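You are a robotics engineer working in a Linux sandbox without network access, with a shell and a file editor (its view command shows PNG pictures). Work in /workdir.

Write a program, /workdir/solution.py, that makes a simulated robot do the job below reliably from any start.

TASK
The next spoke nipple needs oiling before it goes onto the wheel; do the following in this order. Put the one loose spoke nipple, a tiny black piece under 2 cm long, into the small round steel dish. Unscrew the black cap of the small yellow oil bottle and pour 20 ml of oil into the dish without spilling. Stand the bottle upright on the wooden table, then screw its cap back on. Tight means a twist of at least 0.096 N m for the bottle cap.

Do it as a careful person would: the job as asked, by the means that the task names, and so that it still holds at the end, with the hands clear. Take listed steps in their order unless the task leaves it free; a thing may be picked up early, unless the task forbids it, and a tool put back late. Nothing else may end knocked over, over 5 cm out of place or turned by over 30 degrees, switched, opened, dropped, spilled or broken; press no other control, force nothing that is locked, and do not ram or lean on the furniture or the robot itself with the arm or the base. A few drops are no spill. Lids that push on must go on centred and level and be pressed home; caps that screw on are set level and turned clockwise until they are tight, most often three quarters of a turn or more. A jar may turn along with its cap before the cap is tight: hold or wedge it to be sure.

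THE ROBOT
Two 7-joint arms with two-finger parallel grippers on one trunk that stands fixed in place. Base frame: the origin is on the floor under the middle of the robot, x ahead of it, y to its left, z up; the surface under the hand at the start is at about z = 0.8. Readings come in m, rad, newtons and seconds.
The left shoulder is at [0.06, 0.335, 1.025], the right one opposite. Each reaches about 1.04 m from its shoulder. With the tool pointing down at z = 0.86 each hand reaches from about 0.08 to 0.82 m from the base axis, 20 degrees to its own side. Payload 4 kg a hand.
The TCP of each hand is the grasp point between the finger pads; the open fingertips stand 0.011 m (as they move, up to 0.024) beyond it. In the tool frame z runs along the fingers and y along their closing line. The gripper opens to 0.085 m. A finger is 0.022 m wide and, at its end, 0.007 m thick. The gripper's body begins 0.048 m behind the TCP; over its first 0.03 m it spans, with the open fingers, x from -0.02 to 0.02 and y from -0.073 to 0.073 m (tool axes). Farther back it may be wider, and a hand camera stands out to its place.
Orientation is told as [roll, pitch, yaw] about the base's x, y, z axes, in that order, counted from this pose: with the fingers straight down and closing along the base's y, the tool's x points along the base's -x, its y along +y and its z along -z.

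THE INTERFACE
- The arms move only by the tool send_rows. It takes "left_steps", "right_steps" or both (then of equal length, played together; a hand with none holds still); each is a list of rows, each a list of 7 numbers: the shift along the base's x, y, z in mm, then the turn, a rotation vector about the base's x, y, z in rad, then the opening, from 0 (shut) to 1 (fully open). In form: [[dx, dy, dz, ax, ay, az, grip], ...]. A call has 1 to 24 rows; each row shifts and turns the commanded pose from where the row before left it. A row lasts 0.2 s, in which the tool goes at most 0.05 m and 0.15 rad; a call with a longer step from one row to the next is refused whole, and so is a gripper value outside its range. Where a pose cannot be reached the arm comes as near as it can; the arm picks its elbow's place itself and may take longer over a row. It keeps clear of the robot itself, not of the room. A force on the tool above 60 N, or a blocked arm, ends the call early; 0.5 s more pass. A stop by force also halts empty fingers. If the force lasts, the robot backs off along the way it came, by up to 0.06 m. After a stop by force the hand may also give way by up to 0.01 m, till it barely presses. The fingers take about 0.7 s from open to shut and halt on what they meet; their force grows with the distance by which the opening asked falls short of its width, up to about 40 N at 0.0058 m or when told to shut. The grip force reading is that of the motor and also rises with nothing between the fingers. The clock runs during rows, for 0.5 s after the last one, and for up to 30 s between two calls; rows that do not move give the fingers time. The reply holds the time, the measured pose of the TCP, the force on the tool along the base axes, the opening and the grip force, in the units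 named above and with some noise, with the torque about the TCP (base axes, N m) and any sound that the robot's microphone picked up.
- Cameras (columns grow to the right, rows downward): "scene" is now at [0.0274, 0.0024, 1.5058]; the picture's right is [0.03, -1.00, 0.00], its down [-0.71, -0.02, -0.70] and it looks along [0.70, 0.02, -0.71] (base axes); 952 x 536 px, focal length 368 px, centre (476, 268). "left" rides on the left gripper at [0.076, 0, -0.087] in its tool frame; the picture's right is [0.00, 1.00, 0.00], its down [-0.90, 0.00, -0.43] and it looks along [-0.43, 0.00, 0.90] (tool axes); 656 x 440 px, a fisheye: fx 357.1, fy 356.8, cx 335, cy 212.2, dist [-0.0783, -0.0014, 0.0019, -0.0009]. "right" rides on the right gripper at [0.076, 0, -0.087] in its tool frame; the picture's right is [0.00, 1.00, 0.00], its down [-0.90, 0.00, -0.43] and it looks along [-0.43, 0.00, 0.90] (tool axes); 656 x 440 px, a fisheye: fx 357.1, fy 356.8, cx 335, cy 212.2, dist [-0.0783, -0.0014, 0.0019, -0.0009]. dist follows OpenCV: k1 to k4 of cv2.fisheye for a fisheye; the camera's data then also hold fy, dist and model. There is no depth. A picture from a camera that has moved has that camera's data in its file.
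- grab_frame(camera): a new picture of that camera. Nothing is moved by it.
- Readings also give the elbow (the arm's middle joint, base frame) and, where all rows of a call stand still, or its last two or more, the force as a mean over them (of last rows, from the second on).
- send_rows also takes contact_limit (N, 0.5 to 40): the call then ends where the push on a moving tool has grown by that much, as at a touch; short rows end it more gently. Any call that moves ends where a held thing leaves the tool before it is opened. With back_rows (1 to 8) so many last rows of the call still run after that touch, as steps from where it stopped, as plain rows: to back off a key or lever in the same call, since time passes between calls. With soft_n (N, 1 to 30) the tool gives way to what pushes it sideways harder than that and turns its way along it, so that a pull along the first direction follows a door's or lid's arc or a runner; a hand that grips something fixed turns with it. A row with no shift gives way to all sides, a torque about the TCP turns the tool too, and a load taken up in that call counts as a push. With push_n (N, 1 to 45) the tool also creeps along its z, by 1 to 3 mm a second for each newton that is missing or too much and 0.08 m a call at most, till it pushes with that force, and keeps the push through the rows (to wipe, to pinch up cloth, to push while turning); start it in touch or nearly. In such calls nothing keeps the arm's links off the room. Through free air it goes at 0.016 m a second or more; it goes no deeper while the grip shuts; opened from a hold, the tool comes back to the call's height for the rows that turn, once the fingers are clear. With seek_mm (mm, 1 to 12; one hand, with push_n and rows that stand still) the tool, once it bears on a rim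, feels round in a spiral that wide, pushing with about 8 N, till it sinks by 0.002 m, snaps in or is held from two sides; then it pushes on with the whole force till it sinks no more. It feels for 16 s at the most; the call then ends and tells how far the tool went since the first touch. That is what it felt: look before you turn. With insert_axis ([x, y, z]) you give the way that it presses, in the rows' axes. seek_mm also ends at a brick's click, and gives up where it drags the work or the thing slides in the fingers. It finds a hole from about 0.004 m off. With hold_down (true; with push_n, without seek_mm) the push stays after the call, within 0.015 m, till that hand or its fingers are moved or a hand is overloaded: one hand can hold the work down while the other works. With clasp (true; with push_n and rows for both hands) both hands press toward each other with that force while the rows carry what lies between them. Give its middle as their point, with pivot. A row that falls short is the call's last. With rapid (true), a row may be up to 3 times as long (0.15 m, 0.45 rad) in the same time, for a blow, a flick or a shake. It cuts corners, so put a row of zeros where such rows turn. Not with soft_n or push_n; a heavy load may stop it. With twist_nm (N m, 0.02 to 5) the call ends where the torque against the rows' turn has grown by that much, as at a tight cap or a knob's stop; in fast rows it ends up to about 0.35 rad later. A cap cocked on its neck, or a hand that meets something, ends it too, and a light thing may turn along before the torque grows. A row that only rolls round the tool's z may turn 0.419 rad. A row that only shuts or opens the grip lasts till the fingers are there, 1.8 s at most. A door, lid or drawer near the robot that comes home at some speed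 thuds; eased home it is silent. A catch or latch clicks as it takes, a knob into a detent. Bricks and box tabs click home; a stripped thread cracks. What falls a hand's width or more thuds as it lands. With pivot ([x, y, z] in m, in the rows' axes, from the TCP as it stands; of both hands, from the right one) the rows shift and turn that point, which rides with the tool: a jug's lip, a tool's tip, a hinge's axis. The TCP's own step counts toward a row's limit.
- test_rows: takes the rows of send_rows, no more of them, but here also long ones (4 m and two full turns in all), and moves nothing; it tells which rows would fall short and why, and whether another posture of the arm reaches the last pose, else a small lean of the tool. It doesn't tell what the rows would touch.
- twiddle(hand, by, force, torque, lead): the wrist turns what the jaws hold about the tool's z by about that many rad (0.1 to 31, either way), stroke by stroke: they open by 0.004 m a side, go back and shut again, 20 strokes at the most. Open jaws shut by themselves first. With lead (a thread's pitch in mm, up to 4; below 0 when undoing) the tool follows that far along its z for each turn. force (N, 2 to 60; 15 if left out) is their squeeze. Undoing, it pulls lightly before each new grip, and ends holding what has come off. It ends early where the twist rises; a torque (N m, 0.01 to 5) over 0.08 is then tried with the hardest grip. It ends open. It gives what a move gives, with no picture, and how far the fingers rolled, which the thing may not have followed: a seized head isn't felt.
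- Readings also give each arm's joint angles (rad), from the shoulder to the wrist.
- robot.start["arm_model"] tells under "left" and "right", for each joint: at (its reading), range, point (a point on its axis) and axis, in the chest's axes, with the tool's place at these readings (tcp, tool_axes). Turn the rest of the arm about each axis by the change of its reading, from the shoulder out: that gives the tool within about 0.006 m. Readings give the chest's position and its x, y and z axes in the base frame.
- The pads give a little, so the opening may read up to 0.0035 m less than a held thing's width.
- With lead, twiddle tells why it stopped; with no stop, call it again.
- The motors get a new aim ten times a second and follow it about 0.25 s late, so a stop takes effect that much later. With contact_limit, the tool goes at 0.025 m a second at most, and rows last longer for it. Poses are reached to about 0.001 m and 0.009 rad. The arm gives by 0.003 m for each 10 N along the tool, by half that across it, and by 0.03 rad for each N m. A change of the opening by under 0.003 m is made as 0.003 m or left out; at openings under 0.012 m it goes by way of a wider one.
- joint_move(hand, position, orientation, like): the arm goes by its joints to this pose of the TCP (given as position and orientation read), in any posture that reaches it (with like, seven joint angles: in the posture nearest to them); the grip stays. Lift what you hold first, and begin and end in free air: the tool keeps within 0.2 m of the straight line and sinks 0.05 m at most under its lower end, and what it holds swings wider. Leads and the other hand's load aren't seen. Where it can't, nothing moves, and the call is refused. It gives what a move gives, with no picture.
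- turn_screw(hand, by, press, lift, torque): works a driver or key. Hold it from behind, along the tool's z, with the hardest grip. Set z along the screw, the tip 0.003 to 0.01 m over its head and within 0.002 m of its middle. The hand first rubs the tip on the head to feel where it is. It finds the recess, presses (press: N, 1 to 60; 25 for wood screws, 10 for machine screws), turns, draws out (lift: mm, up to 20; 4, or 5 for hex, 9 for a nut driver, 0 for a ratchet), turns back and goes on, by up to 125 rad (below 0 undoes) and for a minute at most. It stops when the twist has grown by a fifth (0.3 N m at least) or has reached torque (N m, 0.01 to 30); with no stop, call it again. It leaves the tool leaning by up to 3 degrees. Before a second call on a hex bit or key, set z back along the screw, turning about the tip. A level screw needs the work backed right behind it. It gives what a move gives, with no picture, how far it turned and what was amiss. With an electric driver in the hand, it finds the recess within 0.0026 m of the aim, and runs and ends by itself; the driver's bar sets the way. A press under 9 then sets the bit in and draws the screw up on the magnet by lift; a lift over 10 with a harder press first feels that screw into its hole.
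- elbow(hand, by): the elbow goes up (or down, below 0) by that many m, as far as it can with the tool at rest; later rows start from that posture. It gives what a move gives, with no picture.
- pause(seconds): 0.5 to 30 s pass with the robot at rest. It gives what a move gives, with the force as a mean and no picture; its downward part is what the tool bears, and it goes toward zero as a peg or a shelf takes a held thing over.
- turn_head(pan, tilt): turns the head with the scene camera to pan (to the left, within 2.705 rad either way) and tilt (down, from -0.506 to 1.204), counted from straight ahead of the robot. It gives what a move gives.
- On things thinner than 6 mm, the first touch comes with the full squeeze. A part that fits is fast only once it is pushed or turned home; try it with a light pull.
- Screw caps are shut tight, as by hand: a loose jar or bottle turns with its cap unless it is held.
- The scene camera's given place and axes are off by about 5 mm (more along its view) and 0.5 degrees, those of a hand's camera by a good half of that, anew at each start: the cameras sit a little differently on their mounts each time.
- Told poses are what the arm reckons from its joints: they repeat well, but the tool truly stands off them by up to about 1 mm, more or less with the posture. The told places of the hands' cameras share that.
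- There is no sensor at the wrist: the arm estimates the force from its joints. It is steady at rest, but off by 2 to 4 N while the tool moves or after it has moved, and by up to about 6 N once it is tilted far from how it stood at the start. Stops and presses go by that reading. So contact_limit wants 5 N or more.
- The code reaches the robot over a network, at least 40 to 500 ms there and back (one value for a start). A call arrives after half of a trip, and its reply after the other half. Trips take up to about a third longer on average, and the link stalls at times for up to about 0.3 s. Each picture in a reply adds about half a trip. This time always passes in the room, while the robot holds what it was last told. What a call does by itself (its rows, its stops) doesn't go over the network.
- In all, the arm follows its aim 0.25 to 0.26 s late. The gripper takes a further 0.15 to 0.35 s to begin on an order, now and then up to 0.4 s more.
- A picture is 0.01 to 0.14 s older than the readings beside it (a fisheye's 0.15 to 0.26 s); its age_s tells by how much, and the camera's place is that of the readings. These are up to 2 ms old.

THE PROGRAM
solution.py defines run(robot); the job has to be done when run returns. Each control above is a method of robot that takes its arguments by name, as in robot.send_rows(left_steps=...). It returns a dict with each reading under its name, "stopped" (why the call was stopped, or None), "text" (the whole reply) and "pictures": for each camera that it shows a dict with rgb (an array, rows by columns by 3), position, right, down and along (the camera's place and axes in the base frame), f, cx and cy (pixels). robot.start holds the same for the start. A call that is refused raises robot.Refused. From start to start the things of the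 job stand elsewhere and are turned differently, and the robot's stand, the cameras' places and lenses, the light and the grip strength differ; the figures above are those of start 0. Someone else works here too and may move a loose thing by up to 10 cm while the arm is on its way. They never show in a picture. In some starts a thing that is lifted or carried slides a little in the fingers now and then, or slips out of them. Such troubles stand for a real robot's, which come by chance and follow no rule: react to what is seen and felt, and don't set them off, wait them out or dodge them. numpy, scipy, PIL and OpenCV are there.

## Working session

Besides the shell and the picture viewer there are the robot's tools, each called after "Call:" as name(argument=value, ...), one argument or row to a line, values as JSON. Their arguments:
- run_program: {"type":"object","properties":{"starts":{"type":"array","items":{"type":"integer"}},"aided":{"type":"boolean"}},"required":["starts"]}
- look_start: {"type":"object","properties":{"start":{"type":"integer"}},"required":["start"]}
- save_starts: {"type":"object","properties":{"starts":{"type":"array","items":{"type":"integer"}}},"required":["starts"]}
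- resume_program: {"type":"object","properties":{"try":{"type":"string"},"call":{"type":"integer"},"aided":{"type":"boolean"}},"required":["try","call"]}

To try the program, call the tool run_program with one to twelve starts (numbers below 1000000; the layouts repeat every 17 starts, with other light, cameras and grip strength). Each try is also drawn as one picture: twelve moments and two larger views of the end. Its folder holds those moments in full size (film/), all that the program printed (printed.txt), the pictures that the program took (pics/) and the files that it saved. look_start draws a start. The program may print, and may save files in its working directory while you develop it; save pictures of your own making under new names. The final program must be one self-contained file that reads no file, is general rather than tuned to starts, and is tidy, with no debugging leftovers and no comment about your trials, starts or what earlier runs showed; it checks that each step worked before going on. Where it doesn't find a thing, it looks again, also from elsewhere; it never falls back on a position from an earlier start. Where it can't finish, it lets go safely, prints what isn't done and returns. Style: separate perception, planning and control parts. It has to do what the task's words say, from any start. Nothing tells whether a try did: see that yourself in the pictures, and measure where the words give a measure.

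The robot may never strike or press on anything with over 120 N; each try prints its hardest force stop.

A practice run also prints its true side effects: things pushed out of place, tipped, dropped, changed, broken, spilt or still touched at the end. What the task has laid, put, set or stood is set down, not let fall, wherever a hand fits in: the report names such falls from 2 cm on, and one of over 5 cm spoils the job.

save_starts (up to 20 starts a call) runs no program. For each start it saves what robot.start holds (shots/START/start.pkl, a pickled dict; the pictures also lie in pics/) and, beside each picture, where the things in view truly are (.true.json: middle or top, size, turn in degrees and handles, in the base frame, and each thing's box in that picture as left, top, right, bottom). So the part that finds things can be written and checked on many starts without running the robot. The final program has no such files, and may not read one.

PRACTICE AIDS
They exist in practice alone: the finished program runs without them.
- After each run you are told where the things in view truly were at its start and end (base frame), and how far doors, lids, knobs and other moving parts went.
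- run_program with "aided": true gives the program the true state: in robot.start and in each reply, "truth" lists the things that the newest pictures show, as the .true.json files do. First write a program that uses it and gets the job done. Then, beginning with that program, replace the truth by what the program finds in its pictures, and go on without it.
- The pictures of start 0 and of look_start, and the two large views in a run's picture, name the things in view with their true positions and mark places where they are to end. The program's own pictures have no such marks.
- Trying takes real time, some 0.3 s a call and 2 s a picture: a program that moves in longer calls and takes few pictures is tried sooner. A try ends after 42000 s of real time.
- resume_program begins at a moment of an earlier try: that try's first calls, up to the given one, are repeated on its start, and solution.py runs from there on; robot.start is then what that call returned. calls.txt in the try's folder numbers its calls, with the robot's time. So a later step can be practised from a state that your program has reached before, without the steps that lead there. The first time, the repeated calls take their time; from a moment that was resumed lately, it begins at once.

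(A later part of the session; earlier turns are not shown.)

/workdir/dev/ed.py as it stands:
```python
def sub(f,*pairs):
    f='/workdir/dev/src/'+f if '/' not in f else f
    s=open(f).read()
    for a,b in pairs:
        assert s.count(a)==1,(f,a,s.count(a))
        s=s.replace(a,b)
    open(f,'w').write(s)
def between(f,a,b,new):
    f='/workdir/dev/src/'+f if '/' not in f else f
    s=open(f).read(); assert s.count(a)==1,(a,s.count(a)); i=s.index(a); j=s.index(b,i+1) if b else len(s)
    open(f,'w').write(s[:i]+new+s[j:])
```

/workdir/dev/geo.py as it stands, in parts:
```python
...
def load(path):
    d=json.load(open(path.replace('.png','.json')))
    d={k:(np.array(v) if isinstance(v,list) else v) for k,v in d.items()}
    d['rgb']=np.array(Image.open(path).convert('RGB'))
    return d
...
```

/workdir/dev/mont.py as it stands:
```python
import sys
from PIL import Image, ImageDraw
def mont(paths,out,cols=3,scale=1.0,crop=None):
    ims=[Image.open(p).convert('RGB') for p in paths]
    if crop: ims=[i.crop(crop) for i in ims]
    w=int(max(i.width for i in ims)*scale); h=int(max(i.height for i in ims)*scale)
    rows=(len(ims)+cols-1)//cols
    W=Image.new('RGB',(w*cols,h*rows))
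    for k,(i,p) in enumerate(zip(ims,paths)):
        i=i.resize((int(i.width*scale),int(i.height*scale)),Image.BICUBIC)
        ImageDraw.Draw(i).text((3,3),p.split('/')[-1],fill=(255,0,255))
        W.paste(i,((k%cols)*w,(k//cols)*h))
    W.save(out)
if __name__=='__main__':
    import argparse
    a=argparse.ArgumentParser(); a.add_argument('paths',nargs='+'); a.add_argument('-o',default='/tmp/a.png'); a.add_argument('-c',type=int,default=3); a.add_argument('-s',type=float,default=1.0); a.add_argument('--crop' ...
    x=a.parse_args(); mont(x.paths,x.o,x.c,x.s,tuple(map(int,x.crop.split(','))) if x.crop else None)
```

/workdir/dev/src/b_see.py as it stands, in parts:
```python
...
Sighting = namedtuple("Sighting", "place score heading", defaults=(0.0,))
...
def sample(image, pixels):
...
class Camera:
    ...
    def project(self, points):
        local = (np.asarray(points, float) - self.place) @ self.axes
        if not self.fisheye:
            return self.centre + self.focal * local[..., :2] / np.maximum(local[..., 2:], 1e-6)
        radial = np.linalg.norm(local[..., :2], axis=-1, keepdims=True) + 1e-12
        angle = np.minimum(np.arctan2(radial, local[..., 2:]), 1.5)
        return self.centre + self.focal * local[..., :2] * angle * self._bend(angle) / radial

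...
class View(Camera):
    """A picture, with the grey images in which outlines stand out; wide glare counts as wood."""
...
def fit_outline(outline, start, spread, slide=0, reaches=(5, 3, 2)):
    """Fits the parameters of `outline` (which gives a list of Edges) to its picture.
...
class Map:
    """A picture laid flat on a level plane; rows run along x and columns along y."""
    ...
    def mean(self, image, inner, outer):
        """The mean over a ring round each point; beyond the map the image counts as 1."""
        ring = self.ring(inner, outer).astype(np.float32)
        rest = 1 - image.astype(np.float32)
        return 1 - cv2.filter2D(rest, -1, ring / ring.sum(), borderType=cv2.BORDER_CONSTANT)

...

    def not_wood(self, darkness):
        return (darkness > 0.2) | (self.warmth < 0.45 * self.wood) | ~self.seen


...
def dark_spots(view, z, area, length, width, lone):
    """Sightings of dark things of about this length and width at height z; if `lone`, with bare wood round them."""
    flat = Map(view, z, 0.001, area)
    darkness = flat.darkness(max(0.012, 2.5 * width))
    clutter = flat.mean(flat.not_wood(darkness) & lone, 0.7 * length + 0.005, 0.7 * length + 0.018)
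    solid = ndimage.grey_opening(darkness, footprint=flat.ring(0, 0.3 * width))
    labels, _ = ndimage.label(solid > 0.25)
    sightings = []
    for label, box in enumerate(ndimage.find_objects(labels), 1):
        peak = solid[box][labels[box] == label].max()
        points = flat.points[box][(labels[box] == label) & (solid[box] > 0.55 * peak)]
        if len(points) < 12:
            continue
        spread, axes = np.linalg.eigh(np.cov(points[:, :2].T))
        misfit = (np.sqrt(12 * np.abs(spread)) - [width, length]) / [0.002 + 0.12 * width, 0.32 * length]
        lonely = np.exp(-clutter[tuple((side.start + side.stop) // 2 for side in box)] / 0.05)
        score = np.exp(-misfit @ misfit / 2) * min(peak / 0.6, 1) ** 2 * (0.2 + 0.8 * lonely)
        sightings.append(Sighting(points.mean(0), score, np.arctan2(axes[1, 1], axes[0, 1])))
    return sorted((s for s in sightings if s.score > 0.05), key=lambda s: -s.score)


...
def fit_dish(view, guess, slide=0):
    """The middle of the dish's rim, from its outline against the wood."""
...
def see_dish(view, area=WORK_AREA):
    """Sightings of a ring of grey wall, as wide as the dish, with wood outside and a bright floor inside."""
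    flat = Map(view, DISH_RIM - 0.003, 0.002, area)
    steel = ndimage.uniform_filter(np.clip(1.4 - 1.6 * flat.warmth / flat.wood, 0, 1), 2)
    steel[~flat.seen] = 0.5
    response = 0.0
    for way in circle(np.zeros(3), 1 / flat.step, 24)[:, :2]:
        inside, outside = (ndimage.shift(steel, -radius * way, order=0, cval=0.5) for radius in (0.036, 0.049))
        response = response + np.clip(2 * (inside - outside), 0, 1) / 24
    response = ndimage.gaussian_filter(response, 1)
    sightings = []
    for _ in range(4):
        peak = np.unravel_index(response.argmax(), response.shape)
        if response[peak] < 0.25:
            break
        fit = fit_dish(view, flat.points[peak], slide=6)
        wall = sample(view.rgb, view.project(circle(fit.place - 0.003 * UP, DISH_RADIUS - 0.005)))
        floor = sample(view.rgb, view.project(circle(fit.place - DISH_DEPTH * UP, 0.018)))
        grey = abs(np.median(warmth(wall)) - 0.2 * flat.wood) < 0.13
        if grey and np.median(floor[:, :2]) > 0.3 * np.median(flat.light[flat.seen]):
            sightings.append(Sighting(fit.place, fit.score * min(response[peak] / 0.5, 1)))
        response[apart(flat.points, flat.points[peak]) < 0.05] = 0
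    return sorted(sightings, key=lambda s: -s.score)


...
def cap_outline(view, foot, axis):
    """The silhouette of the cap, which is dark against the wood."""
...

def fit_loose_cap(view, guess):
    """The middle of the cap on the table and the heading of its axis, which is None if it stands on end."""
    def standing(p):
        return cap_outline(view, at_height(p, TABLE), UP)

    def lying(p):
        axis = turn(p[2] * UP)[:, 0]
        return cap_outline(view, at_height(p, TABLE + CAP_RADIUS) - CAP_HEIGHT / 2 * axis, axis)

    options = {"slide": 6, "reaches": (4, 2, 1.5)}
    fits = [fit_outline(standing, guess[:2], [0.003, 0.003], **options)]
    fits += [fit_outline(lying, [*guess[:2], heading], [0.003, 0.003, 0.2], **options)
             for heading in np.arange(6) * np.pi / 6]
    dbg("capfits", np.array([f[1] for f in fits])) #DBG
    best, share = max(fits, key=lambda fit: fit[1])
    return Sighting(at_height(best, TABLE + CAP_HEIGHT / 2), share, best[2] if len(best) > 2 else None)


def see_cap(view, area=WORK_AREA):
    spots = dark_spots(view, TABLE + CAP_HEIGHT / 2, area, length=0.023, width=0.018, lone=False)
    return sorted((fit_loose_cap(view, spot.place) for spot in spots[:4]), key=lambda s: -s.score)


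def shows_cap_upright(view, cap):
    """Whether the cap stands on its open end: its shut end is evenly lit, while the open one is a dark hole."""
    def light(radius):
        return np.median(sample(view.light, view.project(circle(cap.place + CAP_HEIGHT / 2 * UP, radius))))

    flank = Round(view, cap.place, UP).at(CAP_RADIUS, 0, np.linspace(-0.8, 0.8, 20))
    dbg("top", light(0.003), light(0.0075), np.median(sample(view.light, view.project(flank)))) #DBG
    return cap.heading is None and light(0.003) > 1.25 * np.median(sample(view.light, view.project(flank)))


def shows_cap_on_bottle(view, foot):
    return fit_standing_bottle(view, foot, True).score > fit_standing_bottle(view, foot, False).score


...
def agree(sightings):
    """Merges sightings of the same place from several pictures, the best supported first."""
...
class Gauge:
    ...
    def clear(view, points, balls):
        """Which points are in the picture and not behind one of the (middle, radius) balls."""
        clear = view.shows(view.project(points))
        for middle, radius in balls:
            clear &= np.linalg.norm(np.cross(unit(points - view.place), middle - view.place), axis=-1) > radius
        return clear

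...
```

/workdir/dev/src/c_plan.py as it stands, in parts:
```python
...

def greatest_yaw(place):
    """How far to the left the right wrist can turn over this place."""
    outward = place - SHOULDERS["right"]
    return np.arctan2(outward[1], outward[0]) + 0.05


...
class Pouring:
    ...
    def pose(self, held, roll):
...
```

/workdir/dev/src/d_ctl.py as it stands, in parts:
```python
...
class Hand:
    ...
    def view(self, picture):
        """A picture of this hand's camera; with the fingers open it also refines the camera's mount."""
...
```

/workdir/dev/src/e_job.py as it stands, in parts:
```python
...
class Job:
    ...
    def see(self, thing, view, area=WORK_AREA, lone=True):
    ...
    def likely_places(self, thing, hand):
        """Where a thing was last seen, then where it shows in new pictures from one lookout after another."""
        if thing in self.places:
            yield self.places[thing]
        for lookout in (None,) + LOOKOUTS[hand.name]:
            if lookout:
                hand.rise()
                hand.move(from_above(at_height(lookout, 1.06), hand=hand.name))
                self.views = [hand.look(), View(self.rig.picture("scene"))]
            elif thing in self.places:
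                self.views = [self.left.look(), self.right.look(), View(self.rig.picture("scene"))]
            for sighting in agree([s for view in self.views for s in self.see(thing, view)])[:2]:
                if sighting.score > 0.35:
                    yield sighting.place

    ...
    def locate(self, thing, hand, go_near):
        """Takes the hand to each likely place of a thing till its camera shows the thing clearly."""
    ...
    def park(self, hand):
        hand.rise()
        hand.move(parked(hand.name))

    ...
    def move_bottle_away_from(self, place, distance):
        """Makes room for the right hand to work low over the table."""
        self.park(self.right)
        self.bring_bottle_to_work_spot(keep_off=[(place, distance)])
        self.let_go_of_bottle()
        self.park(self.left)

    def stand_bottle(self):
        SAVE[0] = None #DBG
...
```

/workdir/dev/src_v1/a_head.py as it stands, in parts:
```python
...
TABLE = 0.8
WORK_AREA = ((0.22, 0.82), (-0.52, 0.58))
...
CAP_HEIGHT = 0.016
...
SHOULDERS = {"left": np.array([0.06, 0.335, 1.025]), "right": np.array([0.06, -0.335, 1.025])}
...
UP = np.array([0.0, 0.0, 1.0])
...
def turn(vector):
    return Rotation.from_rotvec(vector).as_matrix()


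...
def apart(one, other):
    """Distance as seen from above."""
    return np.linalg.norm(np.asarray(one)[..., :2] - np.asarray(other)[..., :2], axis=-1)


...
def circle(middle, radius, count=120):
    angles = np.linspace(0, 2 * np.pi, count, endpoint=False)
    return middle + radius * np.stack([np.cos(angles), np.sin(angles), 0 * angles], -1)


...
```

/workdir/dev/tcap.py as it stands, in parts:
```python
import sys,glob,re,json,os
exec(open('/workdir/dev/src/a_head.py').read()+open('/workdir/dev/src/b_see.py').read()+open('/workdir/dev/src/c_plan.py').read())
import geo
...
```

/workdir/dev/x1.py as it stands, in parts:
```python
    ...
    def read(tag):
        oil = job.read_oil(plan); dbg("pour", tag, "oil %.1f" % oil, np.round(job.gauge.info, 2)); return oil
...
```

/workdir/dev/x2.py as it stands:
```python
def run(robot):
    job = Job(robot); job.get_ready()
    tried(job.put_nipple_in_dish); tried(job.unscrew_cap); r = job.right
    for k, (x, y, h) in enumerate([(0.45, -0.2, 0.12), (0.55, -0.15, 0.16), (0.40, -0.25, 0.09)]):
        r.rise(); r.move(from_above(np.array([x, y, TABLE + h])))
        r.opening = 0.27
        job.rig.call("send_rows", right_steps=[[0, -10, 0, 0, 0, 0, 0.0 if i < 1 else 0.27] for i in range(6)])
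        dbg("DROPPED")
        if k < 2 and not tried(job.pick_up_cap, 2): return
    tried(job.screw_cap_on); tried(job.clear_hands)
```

```bash
cd /workdir/runs; for s in 40 47; do sed -n '/DROPPED/,$p' 020_start$s/log.txt | grep -v capfits | cut -c1-170 | head -50; echo; done
```

```text
[ 56 128.8] DROPPED
[ 56 128.8] STEP pick_up_cap
[ 62 142.8] sight cap <0.2784 -0.1050 0.8080 s0.35 h1> T [0.456, -0.354, 0.808] tilt 0 z [0.8, 0.816]
[ 64 145.8] sight cap <0.7094 0.3175 0.8080 s0.43 h123> T [0.456, -0.354, 0.808] tilt 0 z [0.8, 0.816]
[ 69 154.4] sight cap <0.4547 -0.3533 0.8080 s1.00 h-> T [0.456, -0.354, 0.808] tilt 0 z [0.8, 0.816]
[ 71 157.0] sight cap <0.5438 -0.2665 0.8080 s0.40 h35> <0.6077 -0.4862 0.8080 s0.27 h84> T [0.456, -0.354, 0.808] tilt 0 z [0.8, 0.816]
[ 73 159.0] sight cap <0.5450 -0.2656 0.8080 s0.38 h35> <0.6084 -0.4840 0.8080 s0.30 h3> T [0.456, -0.354, 0.808] tilt 0 z [0.8, 0.816]
[ 75 161.0] sight cap <0.5452 -0.2655 0.8080 s0.40 h34> <0.5351 -0.2497 0.8080 s0.30 h85> T [0.456, -0.354, 0.808] tilt 0 z [0.8, 0.816]
[ 77 163.0] sight cap <0.5429 -0.2666 0.8080 s0.38 h34> <0.6094 -0.4823 0.8080 s0.30 h28> T [0.456, -0.354, 0.808] tilt 0 z [0.8, 0.816]
[ 79 165.0] sight cap <0.5451 -0.2655 0.8080 s0.37 h34> <0.6125 -0.4831 0.8080 s0.30 h28> T [0.456, -0.354, 0.808] tilt 0 z [0.8, 0.816]
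[ 79 165.0] SETBACK the cap does not stand upright
[ 79 165.0] STEP pick_up_cap
[ 82 168.8] sight cap <0.4542 -0.3539 0.8080 s1.00 h-> T [0.456, -0.354, 0.808] tilt 0 z [0.8, 0.816]
[ 84 171.5] sight cap <0.5422 -0.2689 0.8080 s0.38 h12> <0.6085 -0.4821 0.8080 s0.32 h26> T [0.456, -0.354, 0.808] tilt 0 z [0.8, 0.816]
[ 86 173.5] sight cap <0.5437 -0.2668 0.8080 s0.40 h36> <0.6071 -0.4882 0.8080 s0.37 h135> T [0.456, -0.354, 0.808] tilt 0 z [0.8, 0.816]
[ 88 175.6] sight cap <0.5451 -0.2691 0.8080 s0.35 h12> <0.6092 -0.4867 0.8080 s0.33 h4> T [0.456, -0.354, 0.808] tilt 0 z [0.8, 0.816]
[ 90 177.6] sight cap <0.5446 -0.2664 0.8080 s0.38 h36> <0.6065 -0.4867 0.8080 s0.33 h134> T [0.456, -0.354, 0.808] tilt 0 z [0.8, 0.816]
[ 92 179.7] sight cap <0.5419 -0.2700 0.8080 s0.35 h13> <0.6084 -0.4834 0.8080 s0.32 h27> T [0.456, -0.354, 0.808] tilt 0 z [0.8, 0.816]
[ 92 179.7] SETBACK the cap does not stand upright

[ 55 129.3] DROPPED
[ 55 129.3] STEP pick_up_cap
[ 61 142.5] sight cap <0.7945 0.0448 0.8080 s0.20 h149> T [0.453, -0.221, 0.808] tilt 0 z [0.8, 0.816]
[ 63 146.3] sight cap <0.3535 0.1880 0.8080 s0.33 h60> T [0.453, -0.221, 0.808] tilt 0 z [0.8, 0.816]
[ 68 153.6] sight cap <0.4525 -0.2219 0.8080 s1.00 h-> T [0.453, -0.221, 0.808] tilt 0 z [0.8, 0.816]
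[ 70 156.1] sight cap <0.6061 -0.3559 0.8080 s0.35 h132> <0.4439 -0.2212 0.8080 s0.17 h83> T [0.453, -0.221, 0.808] tilt 0 z [0.8, 0.816]
[ 72 157.5] sight cap <0.6024 -0.3556 0.8080 s0.35 h133> <0.4464 -0.2204 0.8080 s0.23 h169> T [0.453, -0.221, 0.808] tilt 0 z [0.8, 0.816]
[ 74 158.9] sight cap <0.5412 -0.1383 0.8080 s0.37 h11> <0.6101 -0.3488 0.8080 s0.32 h144> T [0.453, -0.221, 0.808] tilt 0 z [0.8, 0.816]
[ 76 160.3] sight cap <0.5373 -0.1389 0.8080 s0.40 h85> <0.6056 -0.3568 0.8080 s0.40 h135> T [0.453, -0.221, 0.808] tilt 0 z [0.8, 0.816]
[ 78 161.7] sight cap <0.5414 -0.1395 0.8080 s0.35 h11> <0.6039 -0.3562 0.8080 s0.33 h135> T [0.453, -0.221, 0.808] tilt 0 z [0.8, 0.816]
[ 78 161.7] SETBACK the cap does not stand upright
[ 78 161.7] STEP pick_up_cap
[ 81 164.8] sight cap <0.4519 -0.2218 0.8080 s1.00 h-> T [0.453, -0.221, 0.808] tilt 0 z [0.8, 0.816]
[ 83 167.2] sight cap <0.6031 -0.3563 0.8080 s0.42 h134> <0.4437 -0.2209 0.8080 s0.17 h94> T [0.453, -0.221, 0.808] tilt 0 z [0.8, 0.816]
[ 85 168.6] sight cap <0.5404 -0.1386 0.8080 s0.38 h9> <0.6092 -0.3508 0.8080 s0.32 h144> T [0.453, -0.221, 0.808] tilt 0 z [0.8, 0.816]
[ 87 170.0] sight cap <0.5395 -0.1380 0.8080 s0.38 h10> <0.6043 -0.3545 0.8080 s0.35 h134> T [0.453, -0.221, 0.808] tilt 0 z [0.8, 0.816]
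[ 89 171.4] sight cap <0.6025 -0.3569 0.8080 s0.35 h134> <0.4426 -0.2258 0.8080 s0.25 h-> T [0.453, -0.221, 0.808] tilt 0 z [0.8, 0.816]
[ 91 172.8] sight cap <0.6045 -0.3564 0.8080 s0.40 h135> <0.4430 -0.2221 0.8080 s0.15 h92> T [0.453, -0.221, 0.808] tilt 0 z [0.8, 0.816]
[ 91 172.8] SETBACK the cap does not stand upright
```

```bash
cd /workdir/runs; python3 ../dev/mont.py $(ls 020_start40/pics/*right.png | tail -1) $(ls 020_start47/pics/*right.png | tail -1) -s 1 -c 2
```

```text
(no output)
```

View /tmp/a.png

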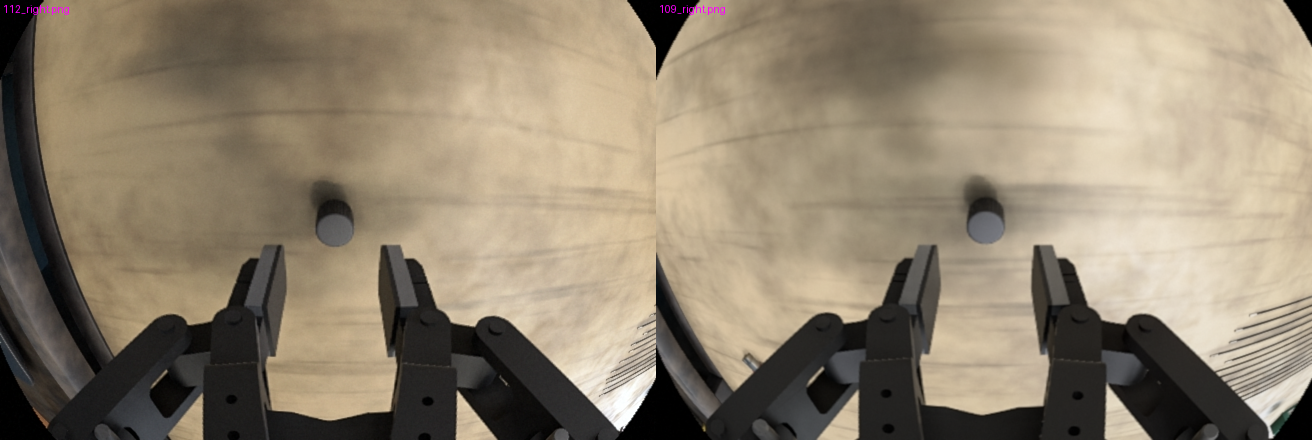

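```bash
cd /workdir/dev; python3 - <<'E'
from ed import *
between('b_see.py','def see_cap(','def shows_cap_upright','''def see_cap(view, area=WORK_AREA):
    flat = Map(view, TABLE + CAP_HEIGHT / 2, 0.002, area)
    darkness = np.where(flat.seen, np.clip(flat.darkness(0.04), 0, 0.5), 0.5)
    response = flat.mean(darkness, 0, 0.010) - 2 * flat.mean(darkness, 0.020, 0.028)
    return sorted((fit_loose_cap(view, place) for place, _ in flat.peaks(response, 0.15)), key=lambda s: -s.score)


''')
sub('b_see.py',
("""    def not_wood(self""",'''    def peaks(self, response, least):
        """The places and heights of the four highest peaks of a response."""
        tops = np.argwhere((response == ndimage.maximum_filter(response, int(0.05 / self.step))) & (response > least))
        return sorted(((self.points[i, j], response[i, j]) for i, j in tops), key=lambda peak: -peak[1])[:4]

    def not_wood(self'''),
("""    response = ndimage.gaussian_filter(response, 1)
    sightings = []
    for _ in range(4):
        peak = np.unravel_index(response.argmax(), response.shape)
        if response[peak] < 0.25:
            break
        fit = fit_dish(view, flat.points[peak], slide=6)
""","""    sightings = []
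    for place, height in flat.peaks(ndimage.gaussian_filter(response, 1), 0.25):
        fit = fit_dish(view, place, slide=6)
"""),
("""min(response[peak] / 0.5, 1)))
        response[apart(flat.points, flat.points[peak]) < 0.05] = 0
""","""min(height / 0.5, 1)))
"""),
("""options = {"slide": 6,""","""options = {"slide": 12,"""))
sub('e_job.py',("""        self.park(self.left)
        cap = self.locate("cap",""","""        self.park(self.left)
        self.places.setdefault("cap", hand.pose.place)
        cap = self.locate("cap","""))
E
cat > tc2.py <<'E'
import sys,glob
exec(open('src/a_head.py').read()+open('src/b_see.py').read())
import geo,time
np.set_printoptions(precision=3,suppress=True,linewidth=200)
L=[]
dbg=lambda *a:L.append(a)
for f in sys.argv[1:]:
    v=View(geo.load(f)); t=time.time(); L.clear(); S=see_cap(v)
    print(f[-30:],[(s.place[:2],round(s.score,2),None if s.heading is None else int(np.degrees(s.heading)%180)) for s in S[:2]],'%.1fs'%(time.time()-t))
    if S:
        best=max((l[1] for l in L),key=max); u=shows_cap_upright(v,S[0]); print('    ',best,u,np.array(L[-1][1:]))
E
cd ../runs; ls 018_start40/pics/*right.png | tail -13 | head -6; cd ../dev; python3 tc2.py $(ls ../runs/020_start40/pics/*right.png | tail -1) $(ls ../runs/020_start47/pics/*right.png | tail -1) $(ls ../runs/018_start57/pics/*right.png | tail -2) $(ls ../runs/018_start47/pics/*right.png | tail -2) $(ls ../runs/018_start40/pics/*right.png | sed -n '3,7p') $(ls ../runs/020_start4*/pics/*scene.png)
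```

```text
018_start40/pics/043_right.png
018_start40/pics/056_right.png
018_start40/pics/058_right.png
018_start40/pics/068_right.png
018_start40/pics/071_right.png
018_start40/pics/080_right.png
020_start40/pics/112_right.png [(array([ 0.453, -0.354]), 1.0, None), (array([ 0.634, -0.317]), 0.47, 86)] 0.4s
     [1.    0.517 0.433 0.333 0.267 0.317 0.467] True [9.66  9.5   4.966]
020_start47/pics/109_right.png [(array([ 0.451, -0.225]), 0.7, None), (array([ 0.626, -0.191]), 0.38, 90)] 0.4s
     [0.7   0.433 0.433 0.317 0.367 0.367 0.417] True [10.45  10.335  5.587]
018_start57/pics/042_right.png [(array([ 0.522, -0.138]), 0.93, 63), (array([ 0.633, -0.383]), 0.43, None)] 0.4s
     [0.817 0.683 0.55  0.933 0.783 0.267 0.683] False [10.683  9.83   4.288]
018_start57/pics/044_right.png [(array([ 0.523, -0.138]), 0.8, 63), (array([ 0.693, -0.287]), 0.43, 135)] 0.4s
     [0.267 0.317 0.167 0.8   0.167 0.167 0.383] False [8.715 8.405 6.646]
018_start47/pics/044_right.png [(array([ 0.474, -0.099]), 0.68, 100), (array([ 0.723, -0.064]), 0.53, 179)] 0.4s
     [0.433 0.483 0.517 0.367 0.683 0.617 0.433] False [10.268 11.114  6.701]
018_start47/pics/046_right.png [(array([ 0.473, -0.096]), 0.55, 101), (array([ 0.506, -0.053]), 0.38, 115)] 0.4s
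     [0.367 0.383 0.183 0.083 0.517 0.55  0.233] False [8.708 8.944 6.196]
018_start40/pics/041_right.png [(array([ 0.499, -0.146]), 1.0, None), (array([ 0.624, -0.381]), 0.4, 0)] 0.4s
     [1.    0.5   0.617 0.633 0.533 0.483 0.433] True [10.716 10.612  5.568]
018_start40/pics/043_right.png [(array([ 0.498, -0.145]), 0.98, None), (array([ 0.654, -0.29 ]), 0.43, 134)] 0.4s
     [0.983 0.467 0.417 0.267 0.267 0.35  0.433] True [10.589 10.202  5.873]
018_start40/pics/056_right.png [(array([ 0.477, -0.053]), 0.67, None), (array([ 0.621, -0.382]), 0.43, 93)] 0.4s
     [0.667 0.483 0.433 0.483 0.517 0.4   0.45 ] False [1.645 9.741 5.65 ]
018_start40/pics/058_right.png [(array([ 0.477, -0.053]), 0.8, None), (array([ 0.725, -0.454]), 0.37, 0)] 0.4s
     [0.8   0.333 0.417 0.467 0.367 0.45  0.383] False [ 2.067 10.422  6.205]
018_start40/pics/068_right.png [(array([ 0.477, -0.053]), 0.67, None), (array([0.52 , 0.115]), 0.48, 166)] 0.4s
     [0.667 0.5   0.45  0.5   0.483 0.417 0.483] False [1.786 9.599 5.553]
020_start40/pics/000_scene.png [(array([0.562, 0.169]), 0.78, 119), (array([ 0.758, -0.217]), 0.68, 146)] 0.3s
     [0.733 0.683 0.65  0.5   0.733 0.783 0.65 ] False [7.    6.86  6.749]
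020_start40/pics/084_scene.png [(array([ 0.459, -0.367]), 1.0, None), (array([ 0.79 , -0.454]), 0.65, 89)] 0.3s
     [1.    0.633 0.717 0.733 0.583 1.    1.   ] True [7.511 8.008 4.929]
020_start47/pics/000_scene.png [(array([0.781, 0.086]), 0.75, 100), (array([0.41 , 0.331]), 0.68, None)] 0.3s
     [0.517 0.5   0.583 0.35  0.75  0.717 0.5  ] False [ 8.276 11.398  7.254]
020_start47/pics/082_scene.png [(array([ 0.453, -0.216]), 1.0, None), (array([0.368, 0.245]), 0.88, None)] 0.3s
     [1.    0.9   0.717 0.8   0.667 0.767 1.   ] True [9.412 9.388 5.96 ]
```

```bash
cd /workdir/dev; python3 - <<'E'
from ed import *
between('b_see.py','def fit_loose_cap(','def see_cap','''def fit_loose_cap(view, guess):
    """The middle of the cap on the table and the heading of its axis, which is None if it stands on end."""
    def outline(p):
        axis = turn(p[3] * UP)[:, 0] if len(p) > 3 else UP
        return cap_outline(view, p[:3] - CAP_HEIGHT / 2 * axis, axis)

    starts = [guess] + [[*guess, heading] for heading in np.arange(6) * np.pi / 6]
    fits = [fit_outline(outline, start, [0.003, 0.003, 0.001, 0.2][:len(start)], slide=12) for start in starts]
    dbg("capfits", np.array([f[1] for f in fits])) #DBG
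    best, share = max(fits, key=lambda fit: fit[1])
    return Sighting(best[:3], share, best[3] if len(best) > 3 else None)


''')
between('b_see.py','def shows_cap_upright(','def shows_cap_on_bottle','''def shows_cap_upright(view, cap):
    """Whether the cap stands on its open end: its shut end is evenly lit, while the open one is a dark hole."""
    middle, edge = (np.median(sample(view.light, view.project(circle(cap.place + CAP_HEIGHT / 2 * UP, radius))))
                    for radius in (0.003, 0.0075))
    dbg("top", middle, edge) #DBG
    return cap.heading is None and middle > 0.7 * edge


''')
sub('e_job.py',("""            for sighting in agree([s for view in self.views for s in self.see(thing, view)])[:2]:
""","""            sightings = [s for view in self.views for s in self.see(thing, view) if within_reach(hand.name, s.place)]
            for sighting in agree(sightings)[:2]:
"""))
sub('c_plan.py',("""def greatest_yaw(""","""def within_reach(hand, place):
    return apart(place, SHOULDERS[hand]) < 0.79


def greatest_yaw("""))
E
python3 tc2.py $(ls ../runs/020_start47/pics/*right.png | tail -1) $(ls ../runs/018_start57/pics/*right.png | tail -2) $(ls ../runs/018_start47/pics/*right.png | tail -2) $(ls ../runs/018_start40/pics/*right.png | sed -n '4,6p'); python3 build.py dev x2.py
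```

```text
020_start47/pics/109_right.png [(array([ 0.451, -0.225]), 0.92, None), (array([ 0.626, -0.191]), 0.42, 90)] 0.4s
     [0.917 0.517 0.5   0.383 0.333 0.433 0.533] True [10.449 10.237]
018_start57/pics/042_right.png [(array([ 0.522, -0.138]), 1.0, 63), (array([0.53 , 0.115]), 0.52, 149)] 0.4s
     [0.9   0.733 0.733 1.    0.967 0.367 0.75 ] False [10.686  9.995]
018_start57/pics/044_right.png [(array([ 0.524, -0.138]), 0.8, 63), (array([ 0.645, -0.423]), 0.55, None)] 0.4s
     [0.35  0.35  0.267 0.8   0.2   0.2   0.417] False [8.688 8.469]
018_start47/pics/044_right.png [(array([ 0.474, -0.099]), 0.7, 98), (array([ 0.723, -0.064]), 0.57, 0)] 0.4s
     [0.517 0.533 0.517 0.433 0.7   0.683 0.633] False [10.348 11.155]
018_start47/pics/046_right.png [(array([ 0.474, -0.096]), 0.68, 97), (array([ 0.509, -0.052]), 0.43, 24)] 0.4s
     [0.367 0.4   0.35  0.167 0.683 0.65  0.25 ] False [8.79  8.968]
018_start40/pics/043_right.png [(array([ 0.498, -0.145]), 0.98, None), (array([ 0.638, -0.41 ]), 0.42, None)] 0.4s
     [0.983 0.6   0.5   0.3   0.317 0.4   0.533] True [10.589 10.209]
018_start40/pics/056_right.png [(array([ 0.477, -0.053]), 0.63, None), (array([0.525, 0.113]), 0.47, 30)] 0.4s
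     [0.633 0.55  0.517 0.517 0.517 0.45  0.5  ] False [1.653 9.734]
018_start40/pics/058_right.png [(array([ 0.477, -0.053]), 1.0, None), (array([ 0.727, -0.455]), 0.35, 0)] 0.4s
     [1.    0.383 0.517 0.483 0.5   0.517 0.45 ] False [ 2.121 10.541]
1600 lines
```

Call:
run_program(
  starts=[40,47],
  aided=true,
)

```text
start 40: the program ran to its end; ended at 461 s after 237 calls; force stops 0; side effects: none; picture: runs/021_start40/film.png
truly, at the start (base frame, m): nipple dish middle [0.4, 0.081, 0.811], turned -90.0 degrees; oil bottle middle [0.507, 0.158, 0.846], turned -105.0 degrees; lacing table top [0.64, 0.07, 0.8], turned -90.0 degrees; bottle cap middle [0.507, 0.158, 0.888], turned -105.0 degrees; spoke middle [0.562, 0.134, 0.802], turned 4.0 degrees; spoke middle [0.589, 0.118, 0.802], turned 4.0 degrees; spoke middle [0.548, 0.144, 0.802], turned 176.0 degrees; spoke middle [0.576, 0.135, 0.802], turned 177.0 degrees; spoke middle [0.617, 0.129, 0.802], turned 4.0 degrees; spoke middle [0.604, 0.147, 0.802], turned 5.0 degrees; spoke middle [0.631, 0.136, 0.802], turned 177.0 degrees; spoke middle [0.645, 0.128, 0.802], turned 177.0 degrees; spoke middle [0.66, 0.122, 0.802], turned 178.0 degrees; spoke middle [0.674, 0.124, 0.802], turned 178.0 degrees; spoke middle [0.686, 0.133, 0.802], turned 178.0 degrees; spoke middle [0.701, 0.139, 0.802], turned 5.0 degrees
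truly, at the end (base frame, m): spoke nipple middle [0.399, 0.081, 0.81], turned -78.0 degrees; nipple dish middle [0.4, 0.081, 0.811], turned -90.0 degrees; oil bottle middle [0.421, -0.11, 0.846], turned -124.0 degrees; lacing table top [0.64, 0.07, 0.8], turned -90.0 degrees; bottle cap middle [0.376, -0.337, 0.808], turned 20.0 degrees; kitchen scale tare button middle [0.445, -0.624, 0.879], slid to -0.0 (shut 0.0, open 0.002); spoke key middle [0.633, -0.432, 0.804], turned 30.0 degrees; shop rag middle [0.625, 0.552, 0.801], its own corners [[0.521, 0.594, 0.801], [0.522, 0.594, 0.803], [0.721, 0.603, 0.802], [0.72, 0.605, 0.801]], 52% lying open; spoke middle [0.548, 0.144, 0.802], turned 176.0 degrees; spoke middle [0.558, 0.135, 0.801], turned 0.0 degrees; spoke middle [0.576, 0.136, 0.801], turned 180.0 degrees; spoke middle [0.604, 0.147, 0.802], turned 5.0 degrees; kitchen scale middle [0.5, -0.71, 0.869], turned 180.0 degrees; spoke middle [0.589, 0.118, 0.801], turned 1.0 degrees; spoke middle [0.617, 0.129, 0.802], turned 4.0 degrees; spoke middle [0.631, 0.136, 0.802], turned 177.0 degrees
truly, parts that move: kitchen scale tare button slides from 0 (shut) to 2 (open) mm: -0 at the start, -0 to -0 on the way, -0 at the end; nipple box lid turns from 0 (shut) to 150 (open) degrees: -0 at the start, -0 to -0 on the way, -0 at the end
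Setback: the right hand fell short of its place.
Setback: the right hand fell short of its place.
Setback: the right hand fell short of its place.
Setback: the right hand fell short of its place.
Setback: the right hand fell short of its place.

start 47: the program ran to its end; ended at 259 s after 123 calls; force stops 0; side effects: none; picture: runs/021_start47/film.png
truly, at the start (base frame, m): spoke nipple middle [0.507, -0.121, 0.803], turned -91.0 degrees; nipple dish middle [0.407, 0.104, 0.811], turned 100.0 degrees; oil bottle middle [0.366, 0.286, 0.846], turned 70.0 degrees; lacing table top [0.64, 0.07, 0.8], turned -90.0 degrees; bottle cap middle [0.366, 0.286, 0.888], turned 70.0 degrees; spoke middle [0.548, 0.144, 0.802], turned 176.0 degrees; spoke middle [0.562, 0.134, 0.802], turned 4.0 degrees; spoke middle [0.576, 0.135, 0.802], turned 177.0 degrees; spoke middle [0.589, 0.118, 0.802], turned 4.0 degrees; shop rag middle [0.625, 0.552, 0.801], its own corners [[0.521, 0.594, 0.801], [0.522, 0.594, 0.803], [0.721, 0.603, 0.802], [0.72, 0.605, 0.801]], 52% lying open; spoke middle [0.604, 0.147, 0.802], turned 5.0 degrees; spoke middle [0.617, 0.129, 0.802], turned 4.0 degrees; spoke middle [0.631, 0.136, 0.802], turned 177.0 degrees; spoke middle [0.645, 0.128, 0.802], turned 177.0 degrees; spoke middle [0.66, 0.122, 0.802], turned 178.0 degrees; spoke middle [0.674, 0.124, 0.802], turned 178.0 degrees
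truly, at the end (base frame, m): spoke nipple middle [0.406, 0.104, 0.81], turned -83.0 degrees; nipple dish middle [0.407, 0.104, 0.811], turned 100.0 degrees; oil bottle middle [0.332, 0.21, 0.846], turned 69.0 degrees; lacing table top [0.64, 0.07, 0.8], turned -90.0 degrees; bottle cap middle [0.332, 0.21, 0.889], turned 168.0 degrees; spoke middle [0.548, 0.144, 0.802], turned 176.0 degrees; spoke middle [0.562, 0.134, 0.802], turned 4.0 degrees; spoke middle [0.576, 0.135, 0.802], turned 177.0 degrees; spoke middle [0.604, 0.147, 0.802], turned 5.0 degrees; spoke middle [0.589, 0.118, 0.802], turned 4.0 degrees; spoke middle [0.617, 0.129, 0.802], turned 4.0 degrees; kitchen scale tare button middle [0.445, -0.624, 0.879], slid to -0.0 (shut 0.0, open 0.002); spoke middle [0.631, 0.136, 0.802], turned 177.0 degrees; spoke key middle [0.633, -0.432, 0.804], turned 30.0 degrees; spoke middle [0.645, 0.128, 0.802], turned 177.0 degrees; spoke middle [0.66, 0.122, 0.802], turned 178.0 degrees
truly, parts that move: kitchen scale tare button slides from 0 (shut) to 2 (open) mm: -0 at the start, -0 to -0 on the way, -0 at the end
```

```bash
cd /workdir/runs; for s in 40 47; do sed -n '/DROPPED/,$p' 021_start$s/log.txt | grep -v -E "capfits|\] top" | sed 's/> <.*> T/> T/; s/ z \[.*//; s/stopped in row//' | cut -c1-150 | head -60; echo; done
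```

```text
[ 60 134.1] DROPPED
[ 60 134.1] STEP pick_up_cap
[ 66 145.2] sight cap <0.4486 -0.2237 0.8080 s1.00 h-> T [0.45, -0.223, 0.808] tilt 0
[ 68 148.1] sight cap <0.4484 -0.2235 0.8086 s1.00 h-> T [0.45, -0.223, 0.808] tilt 0
[ 72 155.4] send_rows right [ 0.4492 -0.2231  0.8226] w 0.0356 q7 2.8000  6 (right hand): TOUCH
[ 77 164.8] send_rows right [ 0.5501 -0.2102  0.9591] w 0.0224 q7 2.8480 heard: thud
[ 77 164.8] DROPPED
[ 77 164.8] STEP pick_up_cap
[ 80 167.7] sight cap <0.6485 -0.1023 0.8078 s0.45 h123> T [0.584, -0.03, 0.809] tilt 90
[ 85 174.0] sight cap <0.5826 -0.0301 0.8080 s0.95 h88> T [0.584, -0.03, 0.809] tilt 90
[ 88 181.8] sight bottle <0.5109 0.0014 0.7999 s0.81 h0> T [0.51, 0.001, 0.846] tilt 0
[ 90 184.7] confirm bottle <0.5111 0.0015 0.7996 s0.68 h0> T [0.51, 0.001, 0.846] tilt 0
[ 92 187.3] close on <0.5109 0.0019 0.7996 s0.83 h0> T [0.51, 0.001, 0.846] tilt 0
[ 94 190.4] spot [ 0.42 -0.11  0.8 ]
[ 97 195.2] held bottle [-43.1251  -0.6666  16.4497] [ 0.9654 -0.0034 -0.2606] 0.8400 T centre [ 3.5 -0.6  3.9] tilt 0
[ 99 199.9] send_rows left [ 0.4211 -0.1047  0.8441] w 0.0364 q7 2.6910  7 (left hand): TOUCH
[101 201.6] close on <0.4204 -0.1092 0.7997 s0.83 h0> T [0.42, -0.11, 0.846] tilt 0
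[110 219.2] sight cap <0.5831 -0.0299 0.8081 s0.78 h87> T [0.584, -0.03, 0.809] tilt 90
[115 230.9] send_rows right [ 0.5823 -0.0397  0.8237] w 0.0351 q7 2.0890  7 (right hand): TOUCH
[119 240.1] send_rows right [ 0.5838 -0.0178  0.8263] w 0.0172 q7 0.9490  7 (right hand): TOUCH
[123 247.1] sight cap <0.5814 -0.0259 0.8080 s0.73 h-> T [0.582, -0.026, 0.809] tilt 172
[128 258.4] send_rows right [ 0.5811 -0.0345  0.8238] w 0.0356 q7 2.0960  7 (right hand): TOUCH
[132 267.8] send_rows right [ 0.5826 -0.0142  0.8261] w 0.0176 q7 0.9690  8 (right hand): TOUCH
[136 275.0] sight cap <0.5815 -0.0152 0.8079 s0.82 h86> T [0.582, -0.015, 0.809] tilt 90
[141 286.5] send_rows right [ 0.5809 -0.0241  0.8244] w 0.0356 q7 2.1450  6 (right hand): TOUCH
[145 295.5] send_rows right [ 0.5824 -0.0034  0.8262] w 0.0172 q7 0.9550  7 (right hand): TOUCH
[149 302.6] sight cap <0.5791 -0.0119 0.8084 s0.67 h-> T [0.58, -0.011, 0.809] tilt 8
[151 307.9] send_rows right [ 0.5794 -0.0117  0.8245] w 0.0356 q7 2.6020  7 (right hand): TOUCH
[156 318.5] DROPPED
[156 318.5] STEP screw_cap_on
[159 321.8] sight cap <0.3747 -0.3370 0.8080 s0.53 h-> T [0.376, -0.337, 0.808] tilt 180
[164 327.4] sight cap <0.3750 -0.3372 0.8081 s0.57 h-> T [0.376, -0.337, 0.808] tilt 180
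[166 331.4] sight cap <0.5565 -0.1468 0.8076 s0.42 h-> T [0.376, -0.337, 0.808] tilt 180
[171 338.9] sight cap <0.3742 -0.3371 0.8082 s0.58 h-> T [0.376, -0.337, 0.808] tilt 180
[173 343.6] sight cap <0.8081 -0.4772 0.8080 s0.47 h8> T [0.376, -0.337, 0.808] tilt 180
[178 354.3] sight cap <0.3750 -0.3369 0.8082 s0.67 h-> T [0.376, -0.337, 0.808] tilt 180
[180 357.1] sight cap <0.3748 -0.3371 0.8083 s0.78 h-> T [0.376, -0.337, 0.808] tilt 180
[181 362.6] send_rows right [ 0.3699 -0.3381  0.8732] w 0.0356 q7 2.3700 right hand out of reach, approached as far as the arm can: row 16 (row 16: jo
[183 369.4] send_rows right [ 0.3735 -0.3403  0.8745] w 0.0356 q7 0.2340 right hand out of reach, approached as far as the arm can: row 3 (row 3: join
[183 369.4] SETBACK the right hand fell short of its place
[183 369.4] STEP screw_cap_on
[186 374.7] sight cap <0.3744 -0.3374 0.8082 s0.65 h-> T [0.376, -0.337, 0.808] tilt 180
[188 377.5] sight cap <0.4086 -0.3784 0.8085 s0.47 h-> T [0.376, -0.337, 0.808] tilt 180
[190 379.7] sight cap <0.4080 -0.3771 0.8082 s0.40 h75> T [0.376, -0.337, 0.808] tilt 180
[192 381.8] sight cap <0.3724 -0.3372 0.8079 s0.50 h-> T [0.376, -0.337, 0.808] tilt 180
[194 383.9] sight cap <0.4093 -0.3781 0.8086 s0.47 h-> T [0.376, -0.337, 0.808] tilt 180
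[196 386.0] sight cap <0.3749 -0.3375 0.8083 s0.67 h-> T [0.376, -0.337, 0.808] tilt 180
[197 391.3] send_rows right [ 0.3713 -0.3388  0.8736] w 0.0356 q7 0.2810 right hand out of reach, approached as far as the arm can: row 16 (row 16: jo
[199 393.6] send_rows right [ 0.3732 -0.3404  0.8742] w 0.0356 q7 0.2340 right hand out of reach, approached as far as the arm can: row 2 (row 2: join
[199 393.6] SETBACK the right hand fell short of its place
[199 393.6] STEP screw_cap_on
[202 398.7] sight cap <0.3746 -0.3375 0.8082 s0.63 h-> T [0.376, -0.337, 0.808] tilt 180
[204 401.6] sight cap <0.3989 -0.3703 0.8076 s0.40 h96> T [0.376, -0.337, 0.808] tilt 180
[206 403.7] sight cap <0.3749 -0.3370 0.8083 s0.70 h-> T [0.376, -0.337, 0.808] tilt 180
[207 409.1] send_rows right [ 0.3705 -0.3387  0.8742] w 0.0356 q7 0.3020 right hand out of reach, approached as far as the arm can: row 16 (row 16: jo
[209 411.5] send_rows right [ 0.3728 -0.3404  0.8742] w 0.0356 q7 0.2320 right hand out of reach, approached as far as the arm can: row 2 (row 2: join
[209 411.5] SETBACK the right hand fell short of its place
[209 411.5] STEP screw_cap_on
[212 416.7] sight cap <0.3748 -0.3375 0.8081 s0.47 h-> T [0.376, -0.337, 0.808] tilt 180
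[217 422.0] sight cap <0.3748 -0.3379 0.8082 s0.50 h-> T [0.376, -0.337, 0.808] tilt 180

[ 55 128.5] DROPPED
[ 55 128.5] STEP pick_up_cap
[ 61 138.6] sight cap <0.4496 -0.2218 0.8081 s1.00 h-> T [0.45, -0.221, 0.808] tilt 0
[ 63 140.8] sight cap <0.4492 -0.2217 0.8087 s1.00 h-> T [0.45, -0.221, 0.808] tilt 0
[ 67 147.0] send_rows right [ 0.4496 -0.221   0.8231] w 0.0353 q7 2.7940  6 (right hand): TOUCH
[ 72 155.3] send_rows right [ 0.5498 -0.2103  0.9594] w 0.0238 q7 2.8400 heard: thud
[ 72 155.3] DROPPED
[ 72 155.3] STEP pick_up_cap
[ 75 157.6] sight cap <0.5494 -0.1813 0.8082 s1.00 h-> T [0.549, -0.181, 0.808] tilt 0
[ 77 159.8] sight cap <0.5487 -0.1812 0.8086 s0.85 h-> T [0.549, -0.181, 0.808] tilt 0
[ 79 164.4] send_rows right [ 0.5487 -0.1814  0.8232] w 0.0360 q7 2.7580  7 (right hand): TOUCH
[ 84 173.1] DROPPED
[ 84 173.1] STEP screw_cap_on
[ 87 175.5] sight cap <0.3998 -0.2669 0.8080 s1.00 h-> T [0.4, -0.266, 0.808] tilt 0
[ 89 177.7] sight cap <0.3991 -0.2665 0.8084 s1.00 h-> T [0.4, -0.266, 0.808] tilt 0
[ 91 182.2] send_rows right [ 0.3986 -0.2668  0.8231] w 0.0364 q7 2.7580  7 (right hand): TOUCH
[ 96 190.3] sight bottle <0.3315 0.2097 0.7999 s0.77 h0> T [0.332, 0.21, 0.846] tilt 0
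[ 98 192.7] confirm bottle <0.3314 0.2092 0.7995 s0.75 h0> T [0.332, 0.21, 0.846] tilt 0
[100 195.0] close on <0.3313 0.2099 0.7991 s0.87 h0> T [0.332, 0.21, 0.846] tilt 0
[105 200.2] spot [0.3311 0.2098 0.8   ]
[108 206.2] neck <0.3315 0.2099 0.8000 s0.74 h0> left says [0.3311 0.2098 0.7992] T [0.332, 0.21, 0.847] tilt 0
[108 206.2] held cap [-1.1622 -0.2616 24.4941] [-0.009  0.    -1.   ] 0.8100 T centre [-0.7  0.3 15.5] tilt 1
[111 209.8] above T [0.332, 0.21, 0.906] tilt 0
[112 212.4] send_rows right [0.331  0.2103 0.9072] w 0.0173 q7 1.8740  8 (right hand): TOUCH
[112 212.4] sunk 0.0114 T [0.332, 0.21, 0.892] tilt 0
[113 231.0] twiddle right [0.3312 0.2104 0.9044] w 0.0263 q7 -1.5460 fingers rolled: 4.59 | strokes: 3 | stopped: the twist at the wrist rose to the t
[114 242.4] twiddle right [0.3315 0.2103 0.9047] w 0.0263 q7 -1.6320 fingers rolled: 0.035 | strokes: 2 | stopped: the twist at the wrist rose to the 
[118 248.7] proud -0.0002 T [0.332, 0.21, 0.889] tilt 0
[118 248.7] STEP clear_hands
```

```bash
cd /workdir/dev; ls ../runs/021_start40/pics/*right.png | tail -22 | head -12 | sed 's/.*pics.//' | tr '\n' ' '; python3 mont.py $(ls ../runs/021_start40/pics/*right.png | sed -n '13,24p') -s 1.6 -c 6 --crop 270,80,400,280
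```

```text
202_right.png 204_right.png 206_right.png 209_right.png 211_right.png 218_right.png 220_right.png 222_right.png 224_right.png 226_right.png 228_right.png 235_right.png 
```

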